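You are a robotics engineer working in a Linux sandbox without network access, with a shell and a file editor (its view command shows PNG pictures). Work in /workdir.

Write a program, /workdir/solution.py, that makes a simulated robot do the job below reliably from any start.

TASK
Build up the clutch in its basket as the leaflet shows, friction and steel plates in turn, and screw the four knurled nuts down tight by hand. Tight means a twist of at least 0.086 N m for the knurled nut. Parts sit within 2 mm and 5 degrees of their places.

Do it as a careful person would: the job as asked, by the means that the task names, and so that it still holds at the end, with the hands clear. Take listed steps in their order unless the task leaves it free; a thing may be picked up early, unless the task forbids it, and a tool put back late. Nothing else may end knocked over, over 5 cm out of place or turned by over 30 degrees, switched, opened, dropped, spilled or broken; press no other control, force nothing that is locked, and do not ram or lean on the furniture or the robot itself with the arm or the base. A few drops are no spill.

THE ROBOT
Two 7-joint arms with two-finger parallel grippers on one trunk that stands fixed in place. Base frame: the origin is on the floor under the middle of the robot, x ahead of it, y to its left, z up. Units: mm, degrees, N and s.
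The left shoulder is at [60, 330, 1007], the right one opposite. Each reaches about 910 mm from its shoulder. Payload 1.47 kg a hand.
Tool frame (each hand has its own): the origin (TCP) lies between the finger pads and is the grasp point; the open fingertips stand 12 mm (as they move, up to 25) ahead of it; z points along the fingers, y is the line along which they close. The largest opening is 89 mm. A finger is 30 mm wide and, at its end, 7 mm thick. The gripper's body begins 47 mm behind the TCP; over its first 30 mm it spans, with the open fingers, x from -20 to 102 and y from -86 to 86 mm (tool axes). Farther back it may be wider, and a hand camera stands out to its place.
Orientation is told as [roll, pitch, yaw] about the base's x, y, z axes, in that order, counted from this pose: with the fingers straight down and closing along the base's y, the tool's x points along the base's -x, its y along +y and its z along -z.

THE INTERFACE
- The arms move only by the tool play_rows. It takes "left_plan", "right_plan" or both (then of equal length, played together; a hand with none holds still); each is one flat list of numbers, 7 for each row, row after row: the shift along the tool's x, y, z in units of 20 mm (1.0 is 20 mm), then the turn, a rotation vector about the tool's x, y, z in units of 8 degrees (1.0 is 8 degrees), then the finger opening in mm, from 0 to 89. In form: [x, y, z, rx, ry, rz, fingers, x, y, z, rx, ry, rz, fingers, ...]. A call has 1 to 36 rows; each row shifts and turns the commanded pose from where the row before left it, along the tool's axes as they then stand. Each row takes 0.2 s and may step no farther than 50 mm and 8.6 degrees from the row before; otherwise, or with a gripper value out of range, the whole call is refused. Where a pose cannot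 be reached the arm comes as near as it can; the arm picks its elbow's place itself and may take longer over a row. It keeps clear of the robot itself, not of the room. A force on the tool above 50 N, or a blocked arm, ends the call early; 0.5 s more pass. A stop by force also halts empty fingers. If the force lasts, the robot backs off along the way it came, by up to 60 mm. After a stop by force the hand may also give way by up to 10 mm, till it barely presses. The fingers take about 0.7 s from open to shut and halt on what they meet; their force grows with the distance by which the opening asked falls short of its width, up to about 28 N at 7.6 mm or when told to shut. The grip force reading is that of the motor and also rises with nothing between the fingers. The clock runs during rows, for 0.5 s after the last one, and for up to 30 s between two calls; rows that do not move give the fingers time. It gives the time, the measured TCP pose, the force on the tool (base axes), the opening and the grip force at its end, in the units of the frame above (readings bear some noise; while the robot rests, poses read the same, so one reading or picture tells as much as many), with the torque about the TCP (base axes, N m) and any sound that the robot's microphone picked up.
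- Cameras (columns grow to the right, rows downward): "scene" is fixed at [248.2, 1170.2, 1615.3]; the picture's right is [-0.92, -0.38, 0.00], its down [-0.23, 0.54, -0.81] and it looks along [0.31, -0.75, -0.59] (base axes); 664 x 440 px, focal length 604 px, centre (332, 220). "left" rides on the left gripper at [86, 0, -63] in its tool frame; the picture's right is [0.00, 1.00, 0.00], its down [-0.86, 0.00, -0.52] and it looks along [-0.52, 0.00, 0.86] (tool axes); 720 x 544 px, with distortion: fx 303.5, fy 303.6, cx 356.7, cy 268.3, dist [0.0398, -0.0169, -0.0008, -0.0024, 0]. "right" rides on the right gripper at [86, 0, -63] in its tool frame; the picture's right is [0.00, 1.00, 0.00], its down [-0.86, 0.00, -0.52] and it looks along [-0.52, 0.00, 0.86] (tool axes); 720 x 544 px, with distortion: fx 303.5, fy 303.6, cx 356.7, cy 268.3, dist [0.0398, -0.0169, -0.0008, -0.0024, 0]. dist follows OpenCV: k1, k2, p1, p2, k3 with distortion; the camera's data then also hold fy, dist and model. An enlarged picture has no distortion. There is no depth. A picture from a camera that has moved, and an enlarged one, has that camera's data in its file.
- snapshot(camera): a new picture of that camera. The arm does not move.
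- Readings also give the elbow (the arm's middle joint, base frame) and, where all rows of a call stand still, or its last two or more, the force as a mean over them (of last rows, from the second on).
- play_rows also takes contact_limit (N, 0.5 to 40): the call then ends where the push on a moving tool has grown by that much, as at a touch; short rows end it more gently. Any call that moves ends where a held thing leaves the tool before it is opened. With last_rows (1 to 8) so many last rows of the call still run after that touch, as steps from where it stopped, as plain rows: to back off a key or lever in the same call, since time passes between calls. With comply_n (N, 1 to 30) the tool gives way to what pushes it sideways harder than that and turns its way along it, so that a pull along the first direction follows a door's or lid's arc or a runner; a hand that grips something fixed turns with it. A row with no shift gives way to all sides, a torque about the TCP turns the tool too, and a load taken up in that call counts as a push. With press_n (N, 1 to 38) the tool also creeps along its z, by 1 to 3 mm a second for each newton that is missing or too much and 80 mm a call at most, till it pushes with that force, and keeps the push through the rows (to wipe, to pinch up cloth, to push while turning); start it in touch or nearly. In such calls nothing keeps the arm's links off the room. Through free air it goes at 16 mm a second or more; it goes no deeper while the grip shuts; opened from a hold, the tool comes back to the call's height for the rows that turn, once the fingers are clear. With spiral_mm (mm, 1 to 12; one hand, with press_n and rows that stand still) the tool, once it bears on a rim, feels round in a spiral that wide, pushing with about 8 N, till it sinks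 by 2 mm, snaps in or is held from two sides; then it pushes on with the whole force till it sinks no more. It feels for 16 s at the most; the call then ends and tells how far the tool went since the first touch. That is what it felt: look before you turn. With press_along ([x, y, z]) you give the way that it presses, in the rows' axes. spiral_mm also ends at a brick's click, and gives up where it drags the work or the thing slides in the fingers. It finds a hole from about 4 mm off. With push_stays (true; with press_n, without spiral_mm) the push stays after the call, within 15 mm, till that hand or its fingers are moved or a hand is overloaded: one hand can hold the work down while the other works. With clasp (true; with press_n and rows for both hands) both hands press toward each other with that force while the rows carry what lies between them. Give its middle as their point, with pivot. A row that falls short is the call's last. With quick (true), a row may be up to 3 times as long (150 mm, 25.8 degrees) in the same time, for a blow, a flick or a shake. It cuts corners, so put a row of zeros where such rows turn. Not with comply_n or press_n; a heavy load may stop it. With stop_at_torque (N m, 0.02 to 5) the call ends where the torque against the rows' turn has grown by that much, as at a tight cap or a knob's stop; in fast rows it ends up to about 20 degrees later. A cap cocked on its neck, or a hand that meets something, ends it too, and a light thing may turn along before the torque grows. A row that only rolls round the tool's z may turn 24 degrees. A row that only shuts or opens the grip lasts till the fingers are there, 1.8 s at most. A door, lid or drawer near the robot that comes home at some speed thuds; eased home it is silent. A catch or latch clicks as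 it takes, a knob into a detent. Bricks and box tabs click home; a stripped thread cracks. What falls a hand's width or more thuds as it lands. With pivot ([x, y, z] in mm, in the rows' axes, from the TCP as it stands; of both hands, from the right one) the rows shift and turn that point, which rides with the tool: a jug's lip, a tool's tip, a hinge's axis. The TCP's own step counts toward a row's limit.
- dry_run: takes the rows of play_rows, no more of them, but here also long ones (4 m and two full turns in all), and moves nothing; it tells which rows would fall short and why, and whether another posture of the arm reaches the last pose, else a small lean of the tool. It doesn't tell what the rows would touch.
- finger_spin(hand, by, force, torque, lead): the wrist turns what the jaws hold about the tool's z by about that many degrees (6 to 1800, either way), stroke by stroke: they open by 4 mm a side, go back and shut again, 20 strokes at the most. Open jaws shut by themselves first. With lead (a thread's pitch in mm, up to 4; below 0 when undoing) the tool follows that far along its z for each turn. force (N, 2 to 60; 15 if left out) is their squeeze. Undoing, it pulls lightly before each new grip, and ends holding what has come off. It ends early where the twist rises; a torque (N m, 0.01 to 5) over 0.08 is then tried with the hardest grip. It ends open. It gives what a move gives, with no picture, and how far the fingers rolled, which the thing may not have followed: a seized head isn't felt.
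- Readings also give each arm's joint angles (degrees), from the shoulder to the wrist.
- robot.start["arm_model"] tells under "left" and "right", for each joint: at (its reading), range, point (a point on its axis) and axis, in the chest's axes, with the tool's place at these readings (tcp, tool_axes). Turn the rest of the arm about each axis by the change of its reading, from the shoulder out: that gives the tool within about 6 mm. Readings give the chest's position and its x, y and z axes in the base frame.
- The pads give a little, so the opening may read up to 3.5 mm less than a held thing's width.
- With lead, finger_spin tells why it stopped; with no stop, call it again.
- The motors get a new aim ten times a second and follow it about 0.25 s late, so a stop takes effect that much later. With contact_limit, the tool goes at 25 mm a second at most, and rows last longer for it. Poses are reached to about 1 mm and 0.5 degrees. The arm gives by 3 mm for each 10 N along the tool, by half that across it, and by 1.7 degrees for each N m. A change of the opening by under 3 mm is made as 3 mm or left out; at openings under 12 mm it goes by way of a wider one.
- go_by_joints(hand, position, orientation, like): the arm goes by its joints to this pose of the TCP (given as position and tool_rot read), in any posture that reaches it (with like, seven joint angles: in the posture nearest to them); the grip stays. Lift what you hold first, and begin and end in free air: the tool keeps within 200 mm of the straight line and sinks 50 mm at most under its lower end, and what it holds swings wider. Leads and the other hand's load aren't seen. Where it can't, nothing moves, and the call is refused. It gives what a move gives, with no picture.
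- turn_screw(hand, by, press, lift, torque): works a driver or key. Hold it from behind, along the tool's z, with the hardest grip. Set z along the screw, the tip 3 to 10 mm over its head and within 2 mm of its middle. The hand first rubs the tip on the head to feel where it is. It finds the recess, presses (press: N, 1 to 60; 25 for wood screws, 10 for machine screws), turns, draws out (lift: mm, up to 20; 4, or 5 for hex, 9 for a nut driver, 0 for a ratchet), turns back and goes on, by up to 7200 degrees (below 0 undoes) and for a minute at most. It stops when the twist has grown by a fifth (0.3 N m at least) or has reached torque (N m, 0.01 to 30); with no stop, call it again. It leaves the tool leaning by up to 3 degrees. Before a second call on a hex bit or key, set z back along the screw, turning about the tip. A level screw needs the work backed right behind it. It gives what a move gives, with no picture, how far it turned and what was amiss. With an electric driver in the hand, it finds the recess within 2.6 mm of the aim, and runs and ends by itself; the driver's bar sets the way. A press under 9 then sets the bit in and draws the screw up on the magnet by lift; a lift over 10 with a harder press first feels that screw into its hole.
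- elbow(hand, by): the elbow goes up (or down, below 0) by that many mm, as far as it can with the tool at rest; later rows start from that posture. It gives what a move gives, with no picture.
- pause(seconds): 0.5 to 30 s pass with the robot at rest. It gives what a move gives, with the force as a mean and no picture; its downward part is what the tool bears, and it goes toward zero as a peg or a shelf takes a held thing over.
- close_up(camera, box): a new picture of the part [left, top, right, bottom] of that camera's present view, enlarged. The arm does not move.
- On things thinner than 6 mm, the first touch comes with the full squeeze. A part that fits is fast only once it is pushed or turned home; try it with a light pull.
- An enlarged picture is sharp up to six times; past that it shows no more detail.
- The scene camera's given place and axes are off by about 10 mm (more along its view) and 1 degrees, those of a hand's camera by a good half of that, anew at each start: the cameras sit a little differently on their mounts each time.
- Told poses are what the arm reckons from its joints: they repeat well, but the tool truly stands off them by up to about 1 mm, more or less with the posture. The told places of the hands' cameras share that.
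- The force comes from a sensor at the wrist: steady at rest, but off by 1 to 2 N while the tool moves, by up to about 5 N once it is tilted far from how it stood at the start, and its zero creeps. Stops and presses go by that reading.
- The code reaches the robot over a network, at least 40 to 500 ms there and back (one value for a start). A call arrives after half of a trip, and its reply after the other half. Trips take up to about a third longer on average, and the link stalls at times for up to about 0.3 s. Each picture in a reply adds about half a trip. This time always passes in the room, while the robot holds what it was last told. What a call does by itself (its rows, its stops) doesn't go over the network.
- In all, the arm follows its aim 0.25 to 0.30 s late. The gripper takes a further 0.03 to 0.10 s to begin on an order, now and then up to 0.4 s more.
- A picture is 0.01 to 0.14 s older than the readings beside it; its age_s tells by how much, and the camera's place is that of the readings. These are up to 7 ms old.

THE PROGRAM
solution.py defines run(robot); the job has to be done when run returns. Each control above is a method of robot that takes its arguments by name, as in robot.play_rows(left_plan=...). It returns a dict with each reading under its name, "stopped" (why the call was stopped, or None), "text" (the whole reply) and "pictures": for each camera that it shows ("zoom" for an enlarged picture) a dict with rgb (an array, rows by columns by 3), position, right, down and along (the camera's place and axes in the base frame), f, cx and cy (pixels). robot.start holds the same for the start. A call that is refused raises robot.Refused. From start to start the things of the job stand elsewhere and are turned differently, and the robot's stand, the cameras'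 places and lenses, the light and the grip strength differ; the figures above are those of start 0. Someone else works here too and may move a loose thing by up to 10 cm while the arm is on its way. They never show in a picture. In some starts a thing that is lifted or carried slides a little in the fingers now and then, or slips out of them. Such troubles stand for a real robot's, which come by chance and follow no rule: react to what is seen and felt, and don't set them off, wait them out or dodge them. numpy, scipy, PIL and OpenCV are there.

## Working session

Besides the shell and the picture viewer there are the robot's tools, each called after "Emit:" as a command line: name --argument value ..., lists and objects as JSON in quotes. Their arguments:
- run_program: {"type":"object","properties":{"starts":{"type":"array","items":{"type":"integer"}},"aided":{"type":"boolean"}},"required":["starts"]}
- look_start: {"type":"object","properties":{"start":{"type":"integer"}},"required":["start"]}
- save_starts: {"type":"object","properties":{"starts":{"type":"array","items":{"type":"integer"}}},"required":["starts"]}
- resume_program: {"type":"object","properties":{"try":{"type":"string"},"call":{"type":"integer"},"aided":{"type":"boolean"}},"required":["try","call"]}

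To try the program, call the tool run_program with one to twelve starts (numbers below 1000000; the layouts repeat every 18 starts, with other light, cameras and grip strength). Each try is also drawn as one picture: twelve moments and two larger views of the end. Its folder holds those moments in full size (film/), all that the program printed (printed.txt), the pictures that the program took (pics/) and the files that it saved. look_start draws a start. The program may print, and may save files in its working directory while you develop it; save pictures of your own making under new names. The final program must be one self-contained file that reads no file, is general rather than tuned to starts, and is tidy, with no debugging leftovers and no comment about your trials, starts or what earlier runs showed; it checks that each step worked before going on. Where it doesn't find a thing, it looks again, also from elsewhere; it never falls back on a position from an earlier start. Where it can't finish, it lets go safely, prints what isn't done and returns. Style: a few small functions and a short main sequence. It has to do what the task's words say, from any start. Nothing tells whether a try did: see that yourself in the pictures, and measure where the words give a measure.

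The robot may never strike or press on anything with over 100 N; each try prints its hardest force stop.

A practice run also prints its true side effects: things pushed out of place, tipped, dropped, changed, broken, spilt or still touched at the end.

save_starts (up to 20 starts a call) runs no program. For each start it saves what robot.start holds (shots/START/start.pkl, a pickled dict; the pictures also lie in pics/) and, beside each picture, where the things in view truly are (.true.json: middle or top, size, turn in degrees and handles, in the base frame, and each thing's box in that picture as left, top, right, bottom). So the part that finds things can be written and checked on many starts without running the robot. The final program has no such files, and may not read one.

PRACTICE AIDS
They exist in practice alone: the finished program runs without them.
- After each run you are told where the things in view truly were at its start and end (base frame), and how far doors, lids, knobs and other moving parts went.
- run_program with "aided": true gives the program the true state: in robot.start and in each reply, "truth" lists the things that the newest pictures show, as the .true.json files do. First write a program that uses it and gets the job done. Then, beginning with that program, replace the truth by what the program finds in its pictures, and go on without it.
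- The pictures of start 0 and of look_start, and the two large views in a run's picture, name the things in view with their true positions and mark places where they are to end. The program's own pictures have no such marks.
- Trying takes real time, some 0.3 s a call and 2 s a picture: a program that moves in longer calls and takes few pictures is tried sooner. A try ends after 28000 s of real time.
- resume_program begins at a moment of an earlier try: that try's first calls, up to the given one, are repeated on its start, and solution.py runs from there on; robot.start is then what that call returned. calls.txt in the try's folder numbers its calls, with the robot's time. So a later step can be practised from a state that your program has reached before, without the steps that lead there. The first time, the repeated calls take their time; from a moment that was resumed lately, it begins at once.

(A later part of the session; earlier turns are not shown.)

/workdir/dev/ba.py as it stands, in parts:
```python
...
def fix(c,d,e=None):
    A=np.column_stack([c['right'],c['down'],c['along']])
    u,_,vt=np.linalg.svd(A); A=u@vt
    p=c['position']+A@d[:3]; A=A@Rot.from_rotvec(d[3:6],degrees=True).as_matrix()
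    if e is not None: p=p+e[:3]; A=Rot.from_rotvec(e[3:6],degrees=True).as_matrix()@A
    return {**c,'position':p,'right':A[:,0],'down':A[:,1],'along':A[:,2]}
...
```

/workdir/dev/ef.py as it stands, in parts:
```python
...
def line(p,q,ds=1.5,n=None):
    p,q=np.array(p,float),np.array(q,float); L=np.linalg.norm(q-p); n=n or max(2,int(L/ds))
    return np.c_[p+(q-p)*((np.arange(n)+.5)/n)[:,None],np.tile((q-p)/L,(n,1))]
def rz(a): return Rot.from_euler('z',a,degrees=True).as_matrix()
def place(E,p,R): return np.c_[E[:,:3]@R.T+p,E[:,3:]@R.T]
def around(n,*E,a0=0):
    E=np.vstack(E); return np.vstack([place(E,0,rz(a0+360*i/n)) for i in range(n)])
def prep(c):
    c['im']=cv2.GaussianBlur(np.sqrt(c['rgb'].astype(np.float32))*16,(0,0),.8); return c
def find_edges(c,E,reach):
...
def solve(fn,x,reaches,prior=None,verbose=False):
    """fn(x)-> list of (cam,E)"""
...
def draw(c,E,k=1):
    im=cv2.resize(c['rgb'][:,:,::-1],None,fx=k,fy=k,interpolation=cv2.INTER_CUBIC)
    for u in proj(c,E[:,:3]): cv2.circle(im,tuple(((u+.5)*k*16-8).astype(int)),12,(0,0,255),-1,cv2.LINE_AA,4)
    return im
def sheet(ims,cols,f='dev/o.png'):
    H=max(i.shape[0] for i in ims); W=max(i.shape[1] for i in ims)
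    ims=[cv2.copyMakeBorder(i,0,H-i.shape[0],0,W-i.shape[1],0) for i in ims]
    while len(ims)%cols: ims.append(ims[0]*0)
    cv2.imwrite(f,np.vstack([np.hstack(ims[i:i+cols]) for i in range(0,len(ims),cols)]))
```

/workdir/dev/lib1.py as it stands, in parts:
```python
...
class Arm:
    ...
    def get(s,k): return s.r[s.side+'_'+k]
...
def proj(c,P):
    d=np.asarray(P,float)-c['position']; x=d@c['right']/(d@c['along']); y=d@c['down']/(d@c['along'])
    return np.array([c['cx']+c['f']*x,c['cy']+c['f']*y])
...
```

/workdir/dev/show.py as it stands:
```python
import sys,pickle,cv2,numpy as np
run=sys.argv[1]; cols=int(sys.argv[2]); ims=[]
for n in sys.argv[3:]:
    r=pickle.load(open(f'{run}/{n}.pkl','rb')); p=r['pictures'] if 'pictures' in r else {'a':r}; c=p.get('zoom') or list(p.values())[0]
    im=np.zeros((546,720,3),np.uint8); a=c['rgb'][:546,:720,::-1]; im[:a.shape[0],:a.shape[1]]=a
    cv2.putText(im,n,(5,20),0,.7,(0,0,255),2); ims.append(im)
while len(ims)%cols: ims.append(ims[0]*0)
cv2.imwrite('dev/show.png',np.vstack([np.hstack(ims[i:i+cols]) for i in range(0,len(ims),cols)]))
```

View /workdir/dev/o.png

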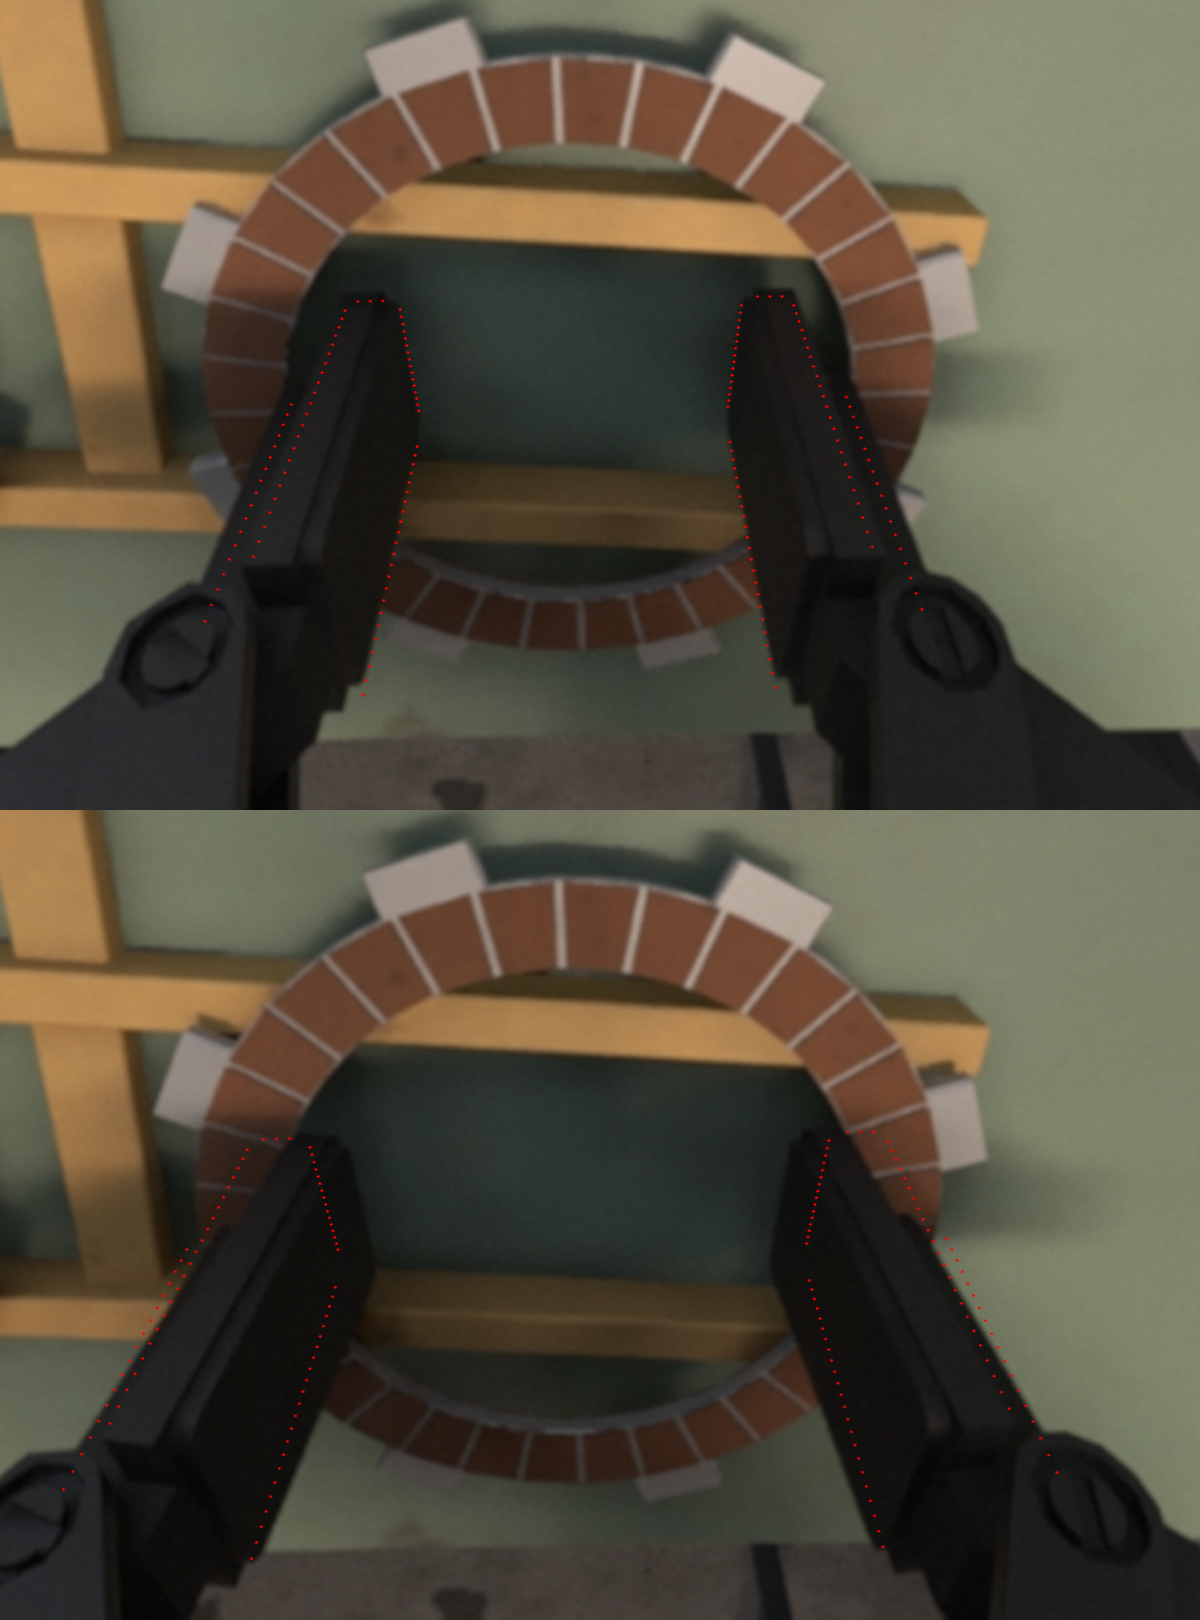

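```bash
cd /workdir; cat > dev/dims.py <<'E'
from ef import *
np.set_printoptions(precision=2,suppress=True,linewidth=150)
d=np.array([2.71,-7.89,0.21,-0.39,0.35,0.51])
def A(r,z,a0=0,a1=360,n=40,c=(0,0)):
    a=np.radians(a0+(np.arange(n)+.5)*(a1-a0)/n); return np.stack([c[0]+r*np.cos(a),c[1]+r*np.sin(a),z+0*a,-np.sin(a),np.cos(a),0*a],-1)
def L(p,q,n=3): return line(p,q,n=n)
def cams(run,g,idx,dd=d): return [prep(fix(get(run,f'{g}{i}'),dd)) for i in idx]
def fitdims(C,model,pose,dims,reaches=(8,6,4,3,2,2,1.5)):
    n=len(C); k=len(dims)
    def fn(x): return [(c,place(model(*x[4:4+k]),x[:3]+x[4+k+3*i:7+k+3*i],rz(x[3]))) for i,c in enumerate(C)]
    x=solve(fn,[*pose,*dims,*np.zeros(3*n)],reaches,prior=[3]*(4+k)+[.1]*(3*n)); print(x[:4],x[4:4+k],'per view',abs(x[4+k:]).max().round(2)); return [draw(c,E) for c,E in fn(x)]
R6='runs/006_start0'
steel=lambda ro,ri,rt,w: around(12,A(ro,0,0,30,10),A(ri,0,-5,5,3),place(np.vstack([L((rt,-w+1,0),(rt,w-1,0),4),L((rt+.6,w,0),(ri-1,w,0),2),L((rt+.6,-w,0),(ri-1,-w,0),2)]),0,rz(15)))
hub=lambda rf,zf,ri,ro,zt,rb,rs,zs,rr,rt,wt: np.vstack([A(rf,zf,n=100),A(ri,zt,n=80),A(rb,zt,n=40),around(12,A(ro,zt,7,23,4),L((ro+.6,wt,zt),(rt-.6,wt,zt),2),L((ro+.6,-wt,zt),(rt-.6,-wt,zt),2),L((rt,-wt,zt),(rt,wt,zt),2)),around(4,A(rr,zs,n=12,c=(rs,0)),a0=45)])
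pp=lambda ro,zt,ri,rk,zk,rs,rh,zh,rb: np.vstack([A(ro,zt,n=100),around(4,A(ri,zt,11,30,6),A(ri,zt,60,79,6)),A(rk,zk,n=40),around(4,A(rh,zh,n=16,c=(rs,0)),A(rb,zh,n=20,c=(rs,0)),a0=45)])
if __name__=='__main__':
    ims=fitdims(cams(R6,'s',range(5)),steel,[618,-57,751,0],[51,40.3,37,5.2])[:1]
    ims+=fitdims(cams(R6,'h',range(6)),hub,[611.3,216.5,740,7],[51,3,32.3,35.5,21,12.5,22,58,2,39,1.2])[1:5:3]
    T=cams(R6,'t',range(5),np.zeros(6))
    best=None
    for dx in (-6,0,6):
      for dy in (-6,0,6):
        fn=lambda x:[(fix(c,x[:6]),place(steel(51,40.3,37,5.2),x[6:9],rz(x[9]))) for c in T]
        x=solve(fn,[dx,dy,0,0,0,0,602,-196,751,14],[20,16,12,8,5,3,2],prior=[5,5,5,.5,.5,.5,1,1,.3,3])
        s=np.mean([((abs(((proj(c,E[:,:3])-u)*n).sum(1))<1)*w).mean() for c,E in fn(x) for u,n,w in [find_edges(c,E,3)]])
        if best is None or s>best[0]: best=(s,x)
    print(best); dr=best[1][:6]
    ims+=fitdims(cams(R6,'p',range(5),dr),pp,[745,-213,749,3],[51,4,31,11,22,22,4,4,8],(10,8,6,4,3,2,2))[0:5:2]
    sheet(ims,3)
E
python3 dev/dims.py;  python3 dev/show.py runs/006_start0 2 n0 n1 sp0 sp1
```

```text
[618.74 -57.35 750.71   0.13] [50.72 39.93 36.77  5.25] per view 0.12
[611.54 216.52 740.11   6.74] [50.63  3.55 32.14 35.47 21.21 12.57 21.7  57.34  1.35 39.5   1.26] per view 0.29
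(np.float32(0.8278035), array([  -0.38,   -1.25,    4.59,   -0.76,    0.14,   -0.33,  600.63, -196.36,  750.45,   14.74]))
[ 743.54 -213.52  749.29    3.84] [51.12  3.26 31.59 11.53 21.45 21.19  4.54  5.59  7.97] per view 0.29
```

View /workdir/dev/o.png

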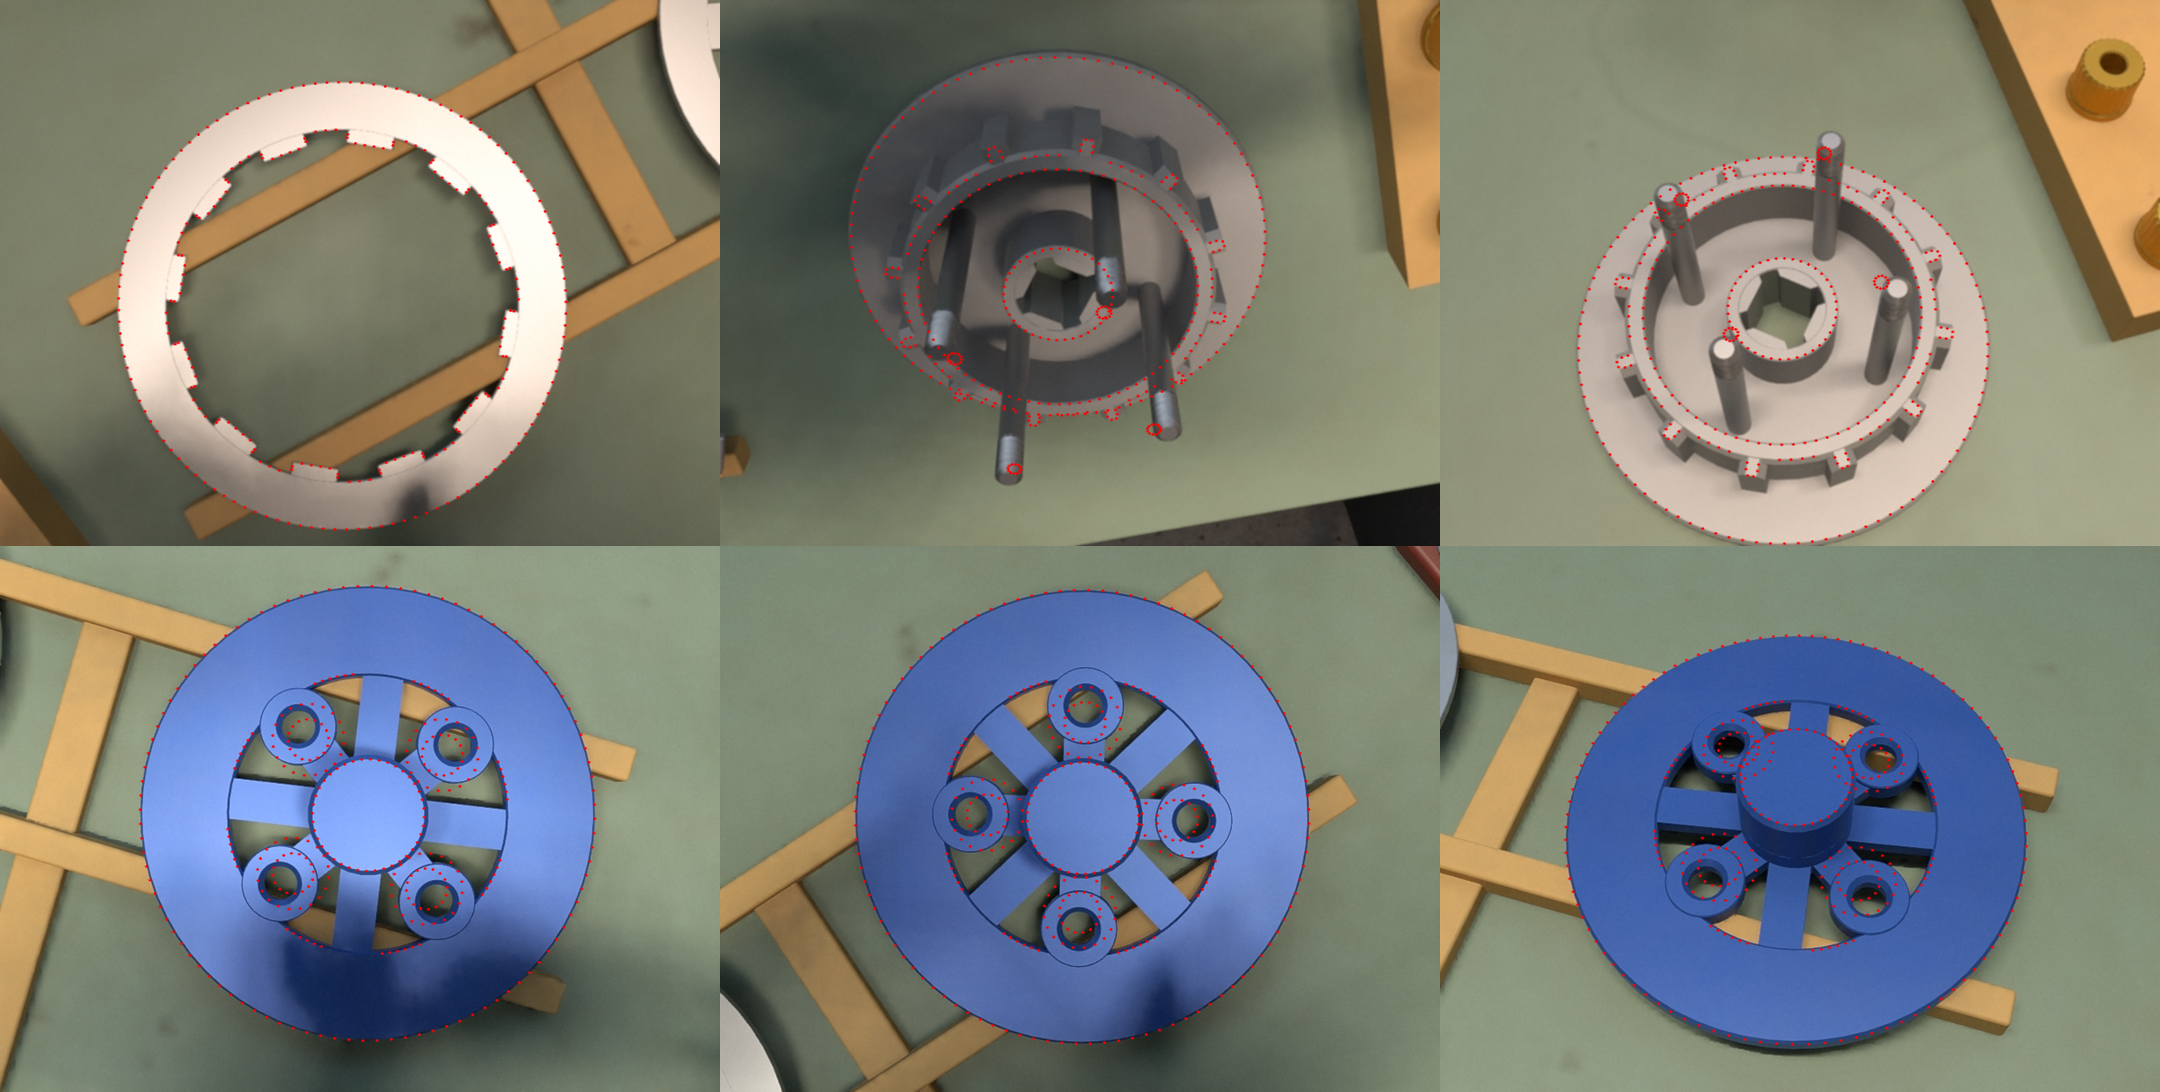

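View /workdir/dev/show.png

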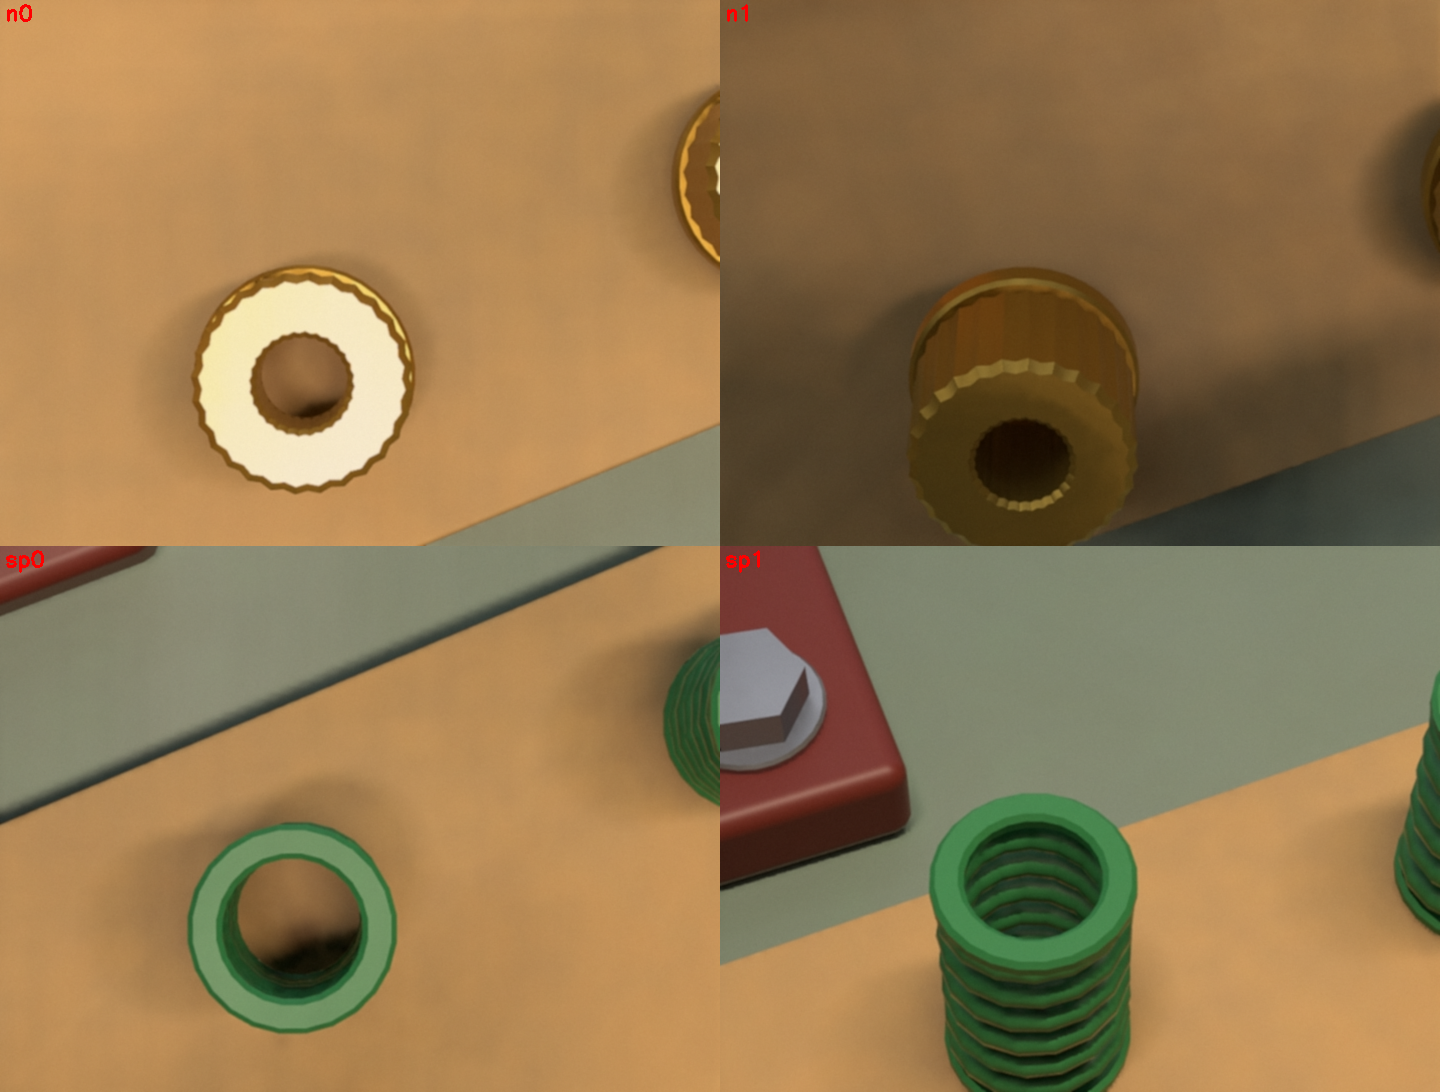

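```bash
cd /workdir; cat > dev/dims2.py <<'E'
from dims import *
ims=fitdims(cams(R6,'h',range(6)),hub,[611.5,216.5,740,6.8],[51,3,32.3,35.5,21,12.5,25,58,2.2,39.5,1.2],(6,4,3,2,2,1.5))[4:5]
dr=np.array([-0.38,-1.25,4.59,-0.76,0.14,-0.33])
ims+=fitdims(cams(R6,'p',range(5),dr),pp,[743.5,-213.5,749,3.8],[51,4,31.3,11.5,22,25,4.8,5.5,8.5],(6,4,3,2,2))[4:5]
K=cams(R6,'k',range(5))
ring=lambda ro,ri:np.vstack([A(ro,0,n=40),A(ri,0,n=24)])
fitdims(K+cams(R6,'n',range(2)),ring,[609.3,80.6,772,0],[7.6,3.6])
fitdims(K+cams(R6,'sp',range(2)),ring,[697,83.5,782,0],[7.3,5.2])
ims+=fitdims(K,lambda r:A(r,0,n=40),[653.5,82.5,767,0],[7.3])[4:5]
sheet(ims,3)
E
python3 dev/dims2.py
```

```text
[611.53 216.52 740.1    6.74] [50.62  3.56 32.14 35.47 21.22 12.57 24.95 57.32  1.93 39.5   1.26] per view 0.29
[ 743.54 -213.52  748.59    3.75] [51.13  3.93 31.59 11.53 22.09 25.05  4.93  5.07  8.28] per view 0.31
[609.5   80.85 771.64  -0.  ] [7.77 3.25] per view 0.23
[697.23  84.1  781.39   0.  ] [7.25 5.06] per view 0.24
[652.98  82.52 767.31   0.  ] [7.29] per view 0.08
```

```bash
cd /workdir; ls; ls dev runs; cat dev/lib1.py; cat dev/geo.py; cat dev/ef.py
```

```text
dev
pics
runs
shots
solution.py
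start0
dev:
ba.py
cal1.py
dims.py
dims2.py
ef.py
fing.py
geo.py
leaf.png
lib0.py
lib1.py
m_left0.png
m_left1.png
m_scene0.png
m_scene1.png
mont.py
o.png
p1.png
p2.png
prof.py
prof2.py
prof3.py
s2.png
show.png
show.py

runs:
002_start1
003_start0
004_start0
005_start0
006_start0
007_start0
008_start0
009_start0
import numpy as np, cv2, pickle, json
from scipy.spatial.transform import Rotation as Rot
R0=np.diag([-1.,1,-1])
def rpy(r,p,y): return Rot.from_euler('xyz',[r,p,y],degrees=True).as_matrix()@R0
def lean(az,th): return rpy(0,th,180+az)
class Arm:
    def __init__(s,robot,side):
        s.robot=robot; s.side=side; s.r=robot.start; s.grip=89.; s.cp=s.p; s.cR=s.R
    @property
    def p(s): return np.array(s.r[s.side+'_position'],float)
    @property
    def R(s): return rpy(*s.r[s.side+'_tool_rot'])
    def get(s,k): return s.r[s.side+'_'+k]
    def path(s,poses,settle=0,**k):
        rows=[]
        for q in poses:
            p,R=q[:2]
            if len(q)>2: s.grip=q[2]
            rows.append([*(s.cR.T@(p-s.cp)/20),*(Rot.from_matrix(s.cR.T@R).as_rotvec(degrees=True)/8),s.grip]); s.cp=np.array(p,float); s.cR=R
        rows+=[[0]*6+[s.grip]]*settle
        for i in range(0,len(rows),36):
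            s.r=s.robot.play_rows(**{s.side+'_plan':[float(x) for r in rows[i:i+36] for x in r]},**k)
            if s.r['stopped']: print('STOP',s.r['stopped']); s.cp=s.p; s.cR=s.R; break
        return s.r
    def go(s,p,R=None,grip=None,step=40,ang=8,n=None,settle=0,**k):
        if grip is not None: s.grip=grip
        R=s.cR if R is None else R; p=np.array(p,float)
        rv=Rot.from_matrix(s.cR.T@R).as_rotvec(degrees=True); d=p-s.cp
        n=n or int(max(1,np.ceil(np.linalg.norm(d)/step),np.ceil(np.linalg.norm(rv)/ang)))
        return s.path([(s.cp+d*i/n,s.cR@Rot.from_rotvec(rv*i/n,degrees=True).as_matrix()) for i in range(1,n+1)],settle,**k)
    def err(s): return (s.p-s.cp).round(2),Rot.from_matrix(s.R@s.cR.T).as_rotvec(degrees=True).round(2)
    def st(s,tag=''): print(tag,s.p,'err',*s.err(),'F',s.get('force'),s.get('moment'),'w',s.get('gripper_width'),s.get('grip_force'),s.r['stopped'],s.r['clock'])
def save(name,r):
    pickle.dump(r,open(name+'.pkl','wb'))
def proj(c,P):
    d=np.asarray(P,float)-c['position']; x=d@c['right']/(d@c['along']); y=d@c['down']/(d@c['along'])
    return np.array([c['cx']+c['f']*x,c['cy']+c['f']*y])
def zoom(A,Q,size,name):
    c=dict(position=A.p+A.R@[86,0,-63],right=A.R@[0,1,0],down=A.R@[-.855,0,-.518],along=A.R@[-.518,0,.855],f=303.5,cx=357,cy=268)
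    u=proj(c,Q); h=min(size/2/((Q-c['position'])@c['along'])*303,271); u=np.clip(u,[1.32*h,h],[720-1.32*h,544-h])
    r=A.robot.close_up(camera=A.side,box=[u[0]-1.32*h,u[1]-h,u[0]+1.32*h,u[1]+h]); save(name,{**A.r,**r})
def scene(A,Q,name):
    sc=A.robot.start['pictures']['scene']; u=proj(sc,Q)
    save(name,A.robot.close_up(camera='scene',box=[u[0]-66,u[1]-44,u[0]+66,u[1]+44]))
def truth(r,name,near):
    return min([t for t in r['truth'] if t['name']==name],key=lambda t:np.linalg.norm(np.array(t['centre'][:2])-near[:2]))
import numpy as np, cv2, pickle, json
def ray(c,uv):
    uv=np.atleast_2d(np.asarray(uv,float))
    if 'dist' in c:
        K=np.array([[c['f'],0,c['cx']],[0,c['fy'],c['cy']],[0,0,1]])
        n=cv2.undistortPoints(uv[:,None],K,np.array(c['dist'],float))[:,0]
    else: n=(uv-[c['cx'],c['cy']])/c['f']
    return n[:,:1]*c['right']+n[:,1:]*c['down']+c['along']
def onz(c,uv,z):
    d=ray(c,uv); return c['position']+d*((z-c['position'][2])/d[:,2])[:,None]
def proj(c,P):
    d=np.asarray(P,float)-c['position']; w=d@c['along']; x=d@c['right']/w; y=d@c['down']/w
    if 'dist' in c:
        k1,k2,p1,p2,k3=c['dist']; r2=x*x+y*y; k=1+k1*r2+k2*r2**2+k3*r2**3
        x,y=x*k+2*p1*x*y+p2*(r2+2*x*x), y*k+p1*(r2+2*y*y)+2*p2*x*y
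    return np.stack([c['cx']+c['f']*x,c['cy']+c.get('fy',c['f'])*y],-1)
def ortho(c,z,x0,x1,y0,y1,s):
    """rows: x decreasing, cols: y decreasing"""
    X,Y=np.meshgrid(np.arange(x1,x0,-1/s),np.arange(y1,y0,-1/s),indexing='ij')
    uv=proj(c,np.stack([X,Y,np.full_like(X,z)],-1)).astype(np.float32)
    return cv2.remap(c['rgb'],uv[...,0],uv[...,1],cv2.INTER_LINEAR)
def load(f):
    c=json.load(open(f[:-4]+'.json'))
    for k in ['position','right','down','along']: c[k]=np.array(c[k],float)
    c['rgb']=cv2.imread(f)[:,:,::-1].copy(); return c
import sys; sys.path.insert(0,'dev')
from ba import *
def arc(r,z,a0=0,a1=360,c=(0,0),ds=1.5):
    n=max(2,int(np.radians(a1-a0)*r/ds)); a=np.radians(a0+(np.arange(n)+.5)*(a1-a0)/n)
    return np.stack([c[0]+r*np.cos(a),c[1]+r*np.sin(a),z+0*a,-np.sin(a),np.cos(a),0*a],-1)
def line(p,q,ds=1.5,n=None):
    p,q=np.array(p,float),np.array(q,float); L=np.linalg.norm(q-p); n=n or max(2,int(L/ds))
    return np.c_[p+(q-p)*((np.arange(n)+.5)/n)[:,None],np.tile((q-p)/L,(n,1))]
def rz(a): return Rot.from_euler('z',a,degrees=True).as_matrix()
def place(E,p,R): return np.c_[E[:,:3]@R.T+p,E[:,3:]@R.T]
def around(n,*E,a0=0):
    E=np.vstack(E); return np.vstack([place(E,0,rz(a0+360*i/n)) for i in range(n)])
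def prep(c):
    c['im']=cv2.GaussianBlur(np.sqrt(c['rgb'].astype(np.float32))*16,(0,0),.8); return c
def find_edges(c,E,reach):
    uv=proj(c,E[:,:3]); t=proj(c,E[:,:3]+.1*E[:,3:])-uv; t/=np.linalg.norm(t,axis=1)[:,None]+1e-9
    n=np.c_[-t[:,1],t[:,0]]; s=np.arange(-np.ceil(reach)-2,np.ceil(reach)+2.1,.5)
    pr=0
    for k in (-2,0,2):
        q=(uv[:,None]+k*t[:,None]+s[None,:,None]*n[:,None]).astype(np.float32)
        pr=pr+cv2.remap(c['im'],q[...,0],q[...,1],cv2.INTER_LINEAR,borderMode=cv2.BORDER_REPLICATE)/3
    g=np.linalg.norm(pr[:,2:]-pr[:,:-2],axis=-1); s=s[1:-1]
    pk=(g[:,1:-1]>=g[:,2:])&(g[:,1:-1]>g[:,:-2])
    sc=pk*(g[:,1:-1]/(g[:,1:-1]+10))*np.exp(-.5*(s[1:-1]/reach*1.5)**2)
    j=sc.argmax(1)+1; i=np.arange(len(j)); a,b,d=g[i,j-1],g[i,j],g[i,j+1]
    off=s[j]+.5*np.clip(.5*(a-d)/np.minimum(a-2*b+d,-1e-6),-.5,.5)
    h,w=c['im'].shape[:2]; ok=(uv[:,0]>3)&(uv[:,0]<w-4)&(uv[:,1]>3)&(uv[:,1]<h-4)&(sc.max(1)>0)
    return uv+off[:,None]*n,n,ok*np.clip((b-2)/8,0,1)
def solve(fn,x,reaches,prior=None,verbose=False):
    """fn(x)-> list of (cam,E)"""
    x=np.array(x,float); x0=x.copy()
    for reach in reaches:
        obs=[find_edges(c,E,reach) for c,E in fn(x)]
        res=lambda x:np.concatenate([((proj(c,E[:,:3])-u)*n).sum(1) for (c,E),(u,n,w) in zip(fn(x),obs)])
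        w0=np.concatenate([o[2] for o in obs]); r=res(x)
        J=np.column_stack([(res(x+1e-3*e)-r)/1e-3 for e in np.eye(len(x))]); dx=np.zeros(len(x))
        for it in range(6):
            w=w0/(1+((r+J@dx)/max(reach/4,.4))**2)
            Pm=np.diag(1/np.array(prior,float)**2) if prior is not None else 1e-6*np.eye(len(x))
            dx=-np.linalg.solve(J.T@(w[:,None]*J)+Pm,J.T@(w*r)+Pm@(x-x0))
        x=x+dx; r=res(x)
        if verbose: print(reach,np.median(abs(r[w0>.5])).round(2),((abs(r)<1)&(w0>.3)).mean().round(2))
    return x
def draw(c,E,k=1):
    im=cv2.resize(c['rgb'][:,:,::-1],None,fx=k,fy=k,interpolation=cv2.INTER_CUBIC)
    for u in proj(c,E[:,:3]): cv2.circle(im,tuple(((u+.5)*k*16-8).astype(int)),12,(0,0,255),-1,cv2.LINE_AA,4)
    return im
def sheet(ims,cols,f='dev/o.png'):
    H=max(i.shape[0] for i in ims); W=max(i.shape[1] for i in ims)
    ims=[cv2.copyMakeBorder(i,0,H-i.shape[0],0,W-i.shape[1],0) for i in ims]
    while len(ims)%cols: ims.append(ims[0]*0)
    cv2.imwrite(f,np.vstack([np.hstack(ims[i:i+cols]) for i in range(0,len(ims),cols)]))
```

```bash
cd /workdir; cat dev/ba.py | head -60; cat dev/dims2.py | head -120; cat dev/cal1.py; cat dev/fing.py; cat dev/show.py
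```

```text
import sys; sys.path.insert(0,'dev')
from geo import *
from scipy.spatial.transform import Rotation as Rot
from scipy.optimize import least_squares
import itertools
def get(run,n):
    return pickle.load(open(f'{run}/{n}.pkl','rb'))['pictures']['zoom']
def fix(c,d,e=None):
    A=np.column_stack([c['right'],c['down'],c['along']])
    u,_,vt=np.linalg.svd(A); A=u@vt
    p=c['position']+A@d[:3]; A=A@Rot.from_rotvec(d[3:6],degrees=True).as_matrix()
    if e is not None: p=p+e[:3]; A=Rot.from_rotvec(e[3:6],degrees=True).as_matrix()@A
    return {**c,'position':p,'right':A[:,0],'down':A[:,1],'along':A[:,2]}
def epi(a,b,ua,ub):
    ra,rb=ray(a,ua),ray(b,ub); t=b['position']-a['position']
    na=np.cross(t,ra); na/=np.linalg.norm(na,axis=1)[:,None]
    return 220*(na*rb).sum(1)
if __name__=='__main__':
    run='runs/006_start0'
    sift=cv2.SIFT_create(contrastThreshold=0.01)
    groups={'b':8,'h':6,'f':5,'k':5,'s':5}
    pairs=[];C={}
    for g,n in groups.items():
        F={}
        for i in range(n):
            c=C[f'{g}{i}']=get(run,f'{g}{i}'); k,d=sift.detectAndCompute(cv2.cvtColor(c['rgb'],cv2.COLOR_RGB2GRAY),None)
            F[f'{g}{i}']=(np.array([x.pt for x in k]),d)
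        for a,b in itertools.combinations(F,2):
            m=cv2.BFMatcher().knnMatch(F[a][1],F[b][1],k=2); m=[x for x,y in m if x.distance<.7*y.distance]
            if len(m)<5: continue
            ua=F[a][0][[x.queryIdx for x in m]]; ub=F[b][0][[x.trainIdx for x in m]]
            ok=abs(epi(C[a],C[b],ua,ub))<12
            if ok.sum()>5: pairs.append((a,b,ua[ok],ub[ok]))
    def res(d):
        D={k:fix(c,d) for k,c in C.items()}
        return np.concatenate([epi(D[a],D[b],ua,ub) for a,b,ua,ub in pairs])
    d=np.zeros(6)
    for s in (3,1,.5,.3):
        d=least_squares(lambda d:np.r_[res(d),d[:3]*.05],d,bounds=([-15]*3+[-2]*3,[15]*3+[2]*3),loss='cauchy',f_scale=s).x; print(d.round(2),np.median(abs(res(d))))
    D={k:fix(c,d) for k,c in C.items()}
    for a,b,ua,ub in pairs:
        e=epi(D[a],D[b],ua,ub); print(a,b,len(e),(abs(e)<1.5).sum(),np.median(e).round(2),end=' | ')
from dims import *
ims=fitdims(cams(R6,'h',range(6)),hub,[611.5,216.5,740,6.8],[51,3,32.3,35.5,21,12.5,25,58,2.2,39.5,1.2],(6,4,3,2,2,1.5))[4:5]
dr=np.array([-0.38,-1.25,4.59,-0.76,0.14,-0.33])
ims+=fitdims(cams(R6,'p',range(5),dr),pp,[743.5,-213.5,749,3.8],[51,4,31.3,11.5,22,25,4.8,5.5,8.5],(6,4,3,2,2))[4:5]
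K=cams(R6,'k',range(5))
ring=lambda ro,ri:np.vstack([A(ro,0,n=40),A(ri,0,n=24)])
fitdims(K+cams(R6,'n',range(2)),ring,[609.3,80.6,772,0],[7.6,3.6])
fitdims(K+cams(R6,'sp',range(2)),ring,[697,83.5,782,0],[7.3,5.2])
ims+=fitdims(K,lambda r:A(r,0,n=40),[653.5,82.5,767,0],[7.3])[4:5]
sheet(ims,3)
from ef import *
np.set_printoptions(precision=2,suppress=True,linewidth=150)
C=[prep(get('runs/007_start0',f'f{i}')) for i in range(8)]
def fr(ri,ro,rt,w):
    return around(8,arc(ri,0,0,45,ds=3)[:10],arc(ro,0,9,36,ds=3)[:7],line((rt,-w+1,0),(rt,w-1,0),n=5),line((ro+1,w,0),(rt-1,w,0),n=3),line((ro+1,-w,0),(rt-1,-w,0),n=3))
def fr(ri,ro,rt,w):
    A=lambda r,a0,a1,n:(lambda a:np.stack([r*np.cos(a),r*np.sin(a),0*a,-np.sin(a),np.cos(a),0*a],-1))(np.radians(np.linspace(a0,a1,n)))
    return around(8,A(ri,2,43,10),A(ro,9,36,7),line((rt,-w+1,0),(rt,w-1,0),n=5),line((ro+1,w,0),(rt-1,w,0),n=3),line((ro+1,-w,0),(rt-1,-w,0),n=3))
# per view poses first
d0=np.array([0.17,0.37,6.3,1.62,0.89,0.79])
def fn(x): 
    E=place(fr(*x[10:14]),x[6:9],rz(x[9])); return [(fix(c,x[:6]),E) for c in C]
x=solve(fn,[*d0,602,371,752,18,39.5,50.5,56.5,6.2],[16,16,12,12,8,8,5,5,3,3,2,2],verbose=True); print(x)
for c,E in fn(x):
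    y=solve(lambda y:[(c,place(fr(*x[10:14]),y[:3],rz(y[3])))],x[6:10],[4,3,2,2]); print(y-x[6:10])
sheet([draw(c,E) for c,E in fn(x)][:6],3)
from ef import *
from lib1 import rpy
d=np.array([2.71,-7.89,0.21,-0.39,0.35,0.51])
def tip(w): return 24.4-54.7+np.sqrt(54.7**2-((w-18)/2)**2)
def fingers(w):
    t=tip(w); E=[]
    for s in (1,-1):
        E+=[line((15,s*(w/2+6.3),t-38),(15,s*(w/2+6.3),t-3)),line((12,s*(w/2),t),(-12,s*w/2,t)),line((-15,s*(w/2),t-38),(-15,s*(w/2),t-3)),line((14,s*(w/2+1),t-1),(14,s*(w/2+6.3),t-1)),line((7,s*(w/2+12.3),t-40),(7,s*(w/2+12.3),t-12))]
    return np.vstack(E)
ims=[]
for n,w in (('g0',49.9),('g1',72.8)):
    c=pickle.load(open(f'runs/007_start0/{n}.pkl','rb'))['pictures']['left']
    A=np.column_stack([c['right'],c['down'],c['along']]); s=np.sin(np.radians(31.2)); co=np.cos(np.radians(31.2))
    R=A@np.array([[0,-co,-s],[1,0,0],[0,-s,co]]).T; p=c['position']-R@[86.1,0,-63]
    ims.append(draw(fix(c,d),place(fingers(w),p,R),2.5)[550:,300:1500])
sheet(ims,1)
import sys,pickle,cv2,numpy as np
run=sys.argv[1]; cols=int(sys.argv[2]); ims=[]
for n in sys.argv[3:]:
    r=pickle.load(open(f'{run}/{n}.pkl','rb')); p=r['pictures'] if 'pictures' in r else {'a':r}; c=p.get('zoom') or list(p.values())[0]
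    im=np.zeros((546,720,3),np.uint8); a=c['rgb'][:546,:720,::-1]; im[:a.shape[0],:a.shape[1]]=a
    cv2.putText(im,n,(5,20),0,.7,(0,0,255),2); ims.append(im)
while len(ims)%cols: ims.append(ims[0]*0)
cv2.imwrite('dev/show.png',np.vstack([np.hstack(ims[i:i+cols]) for i in range(0,len(ims),cols)]))
```

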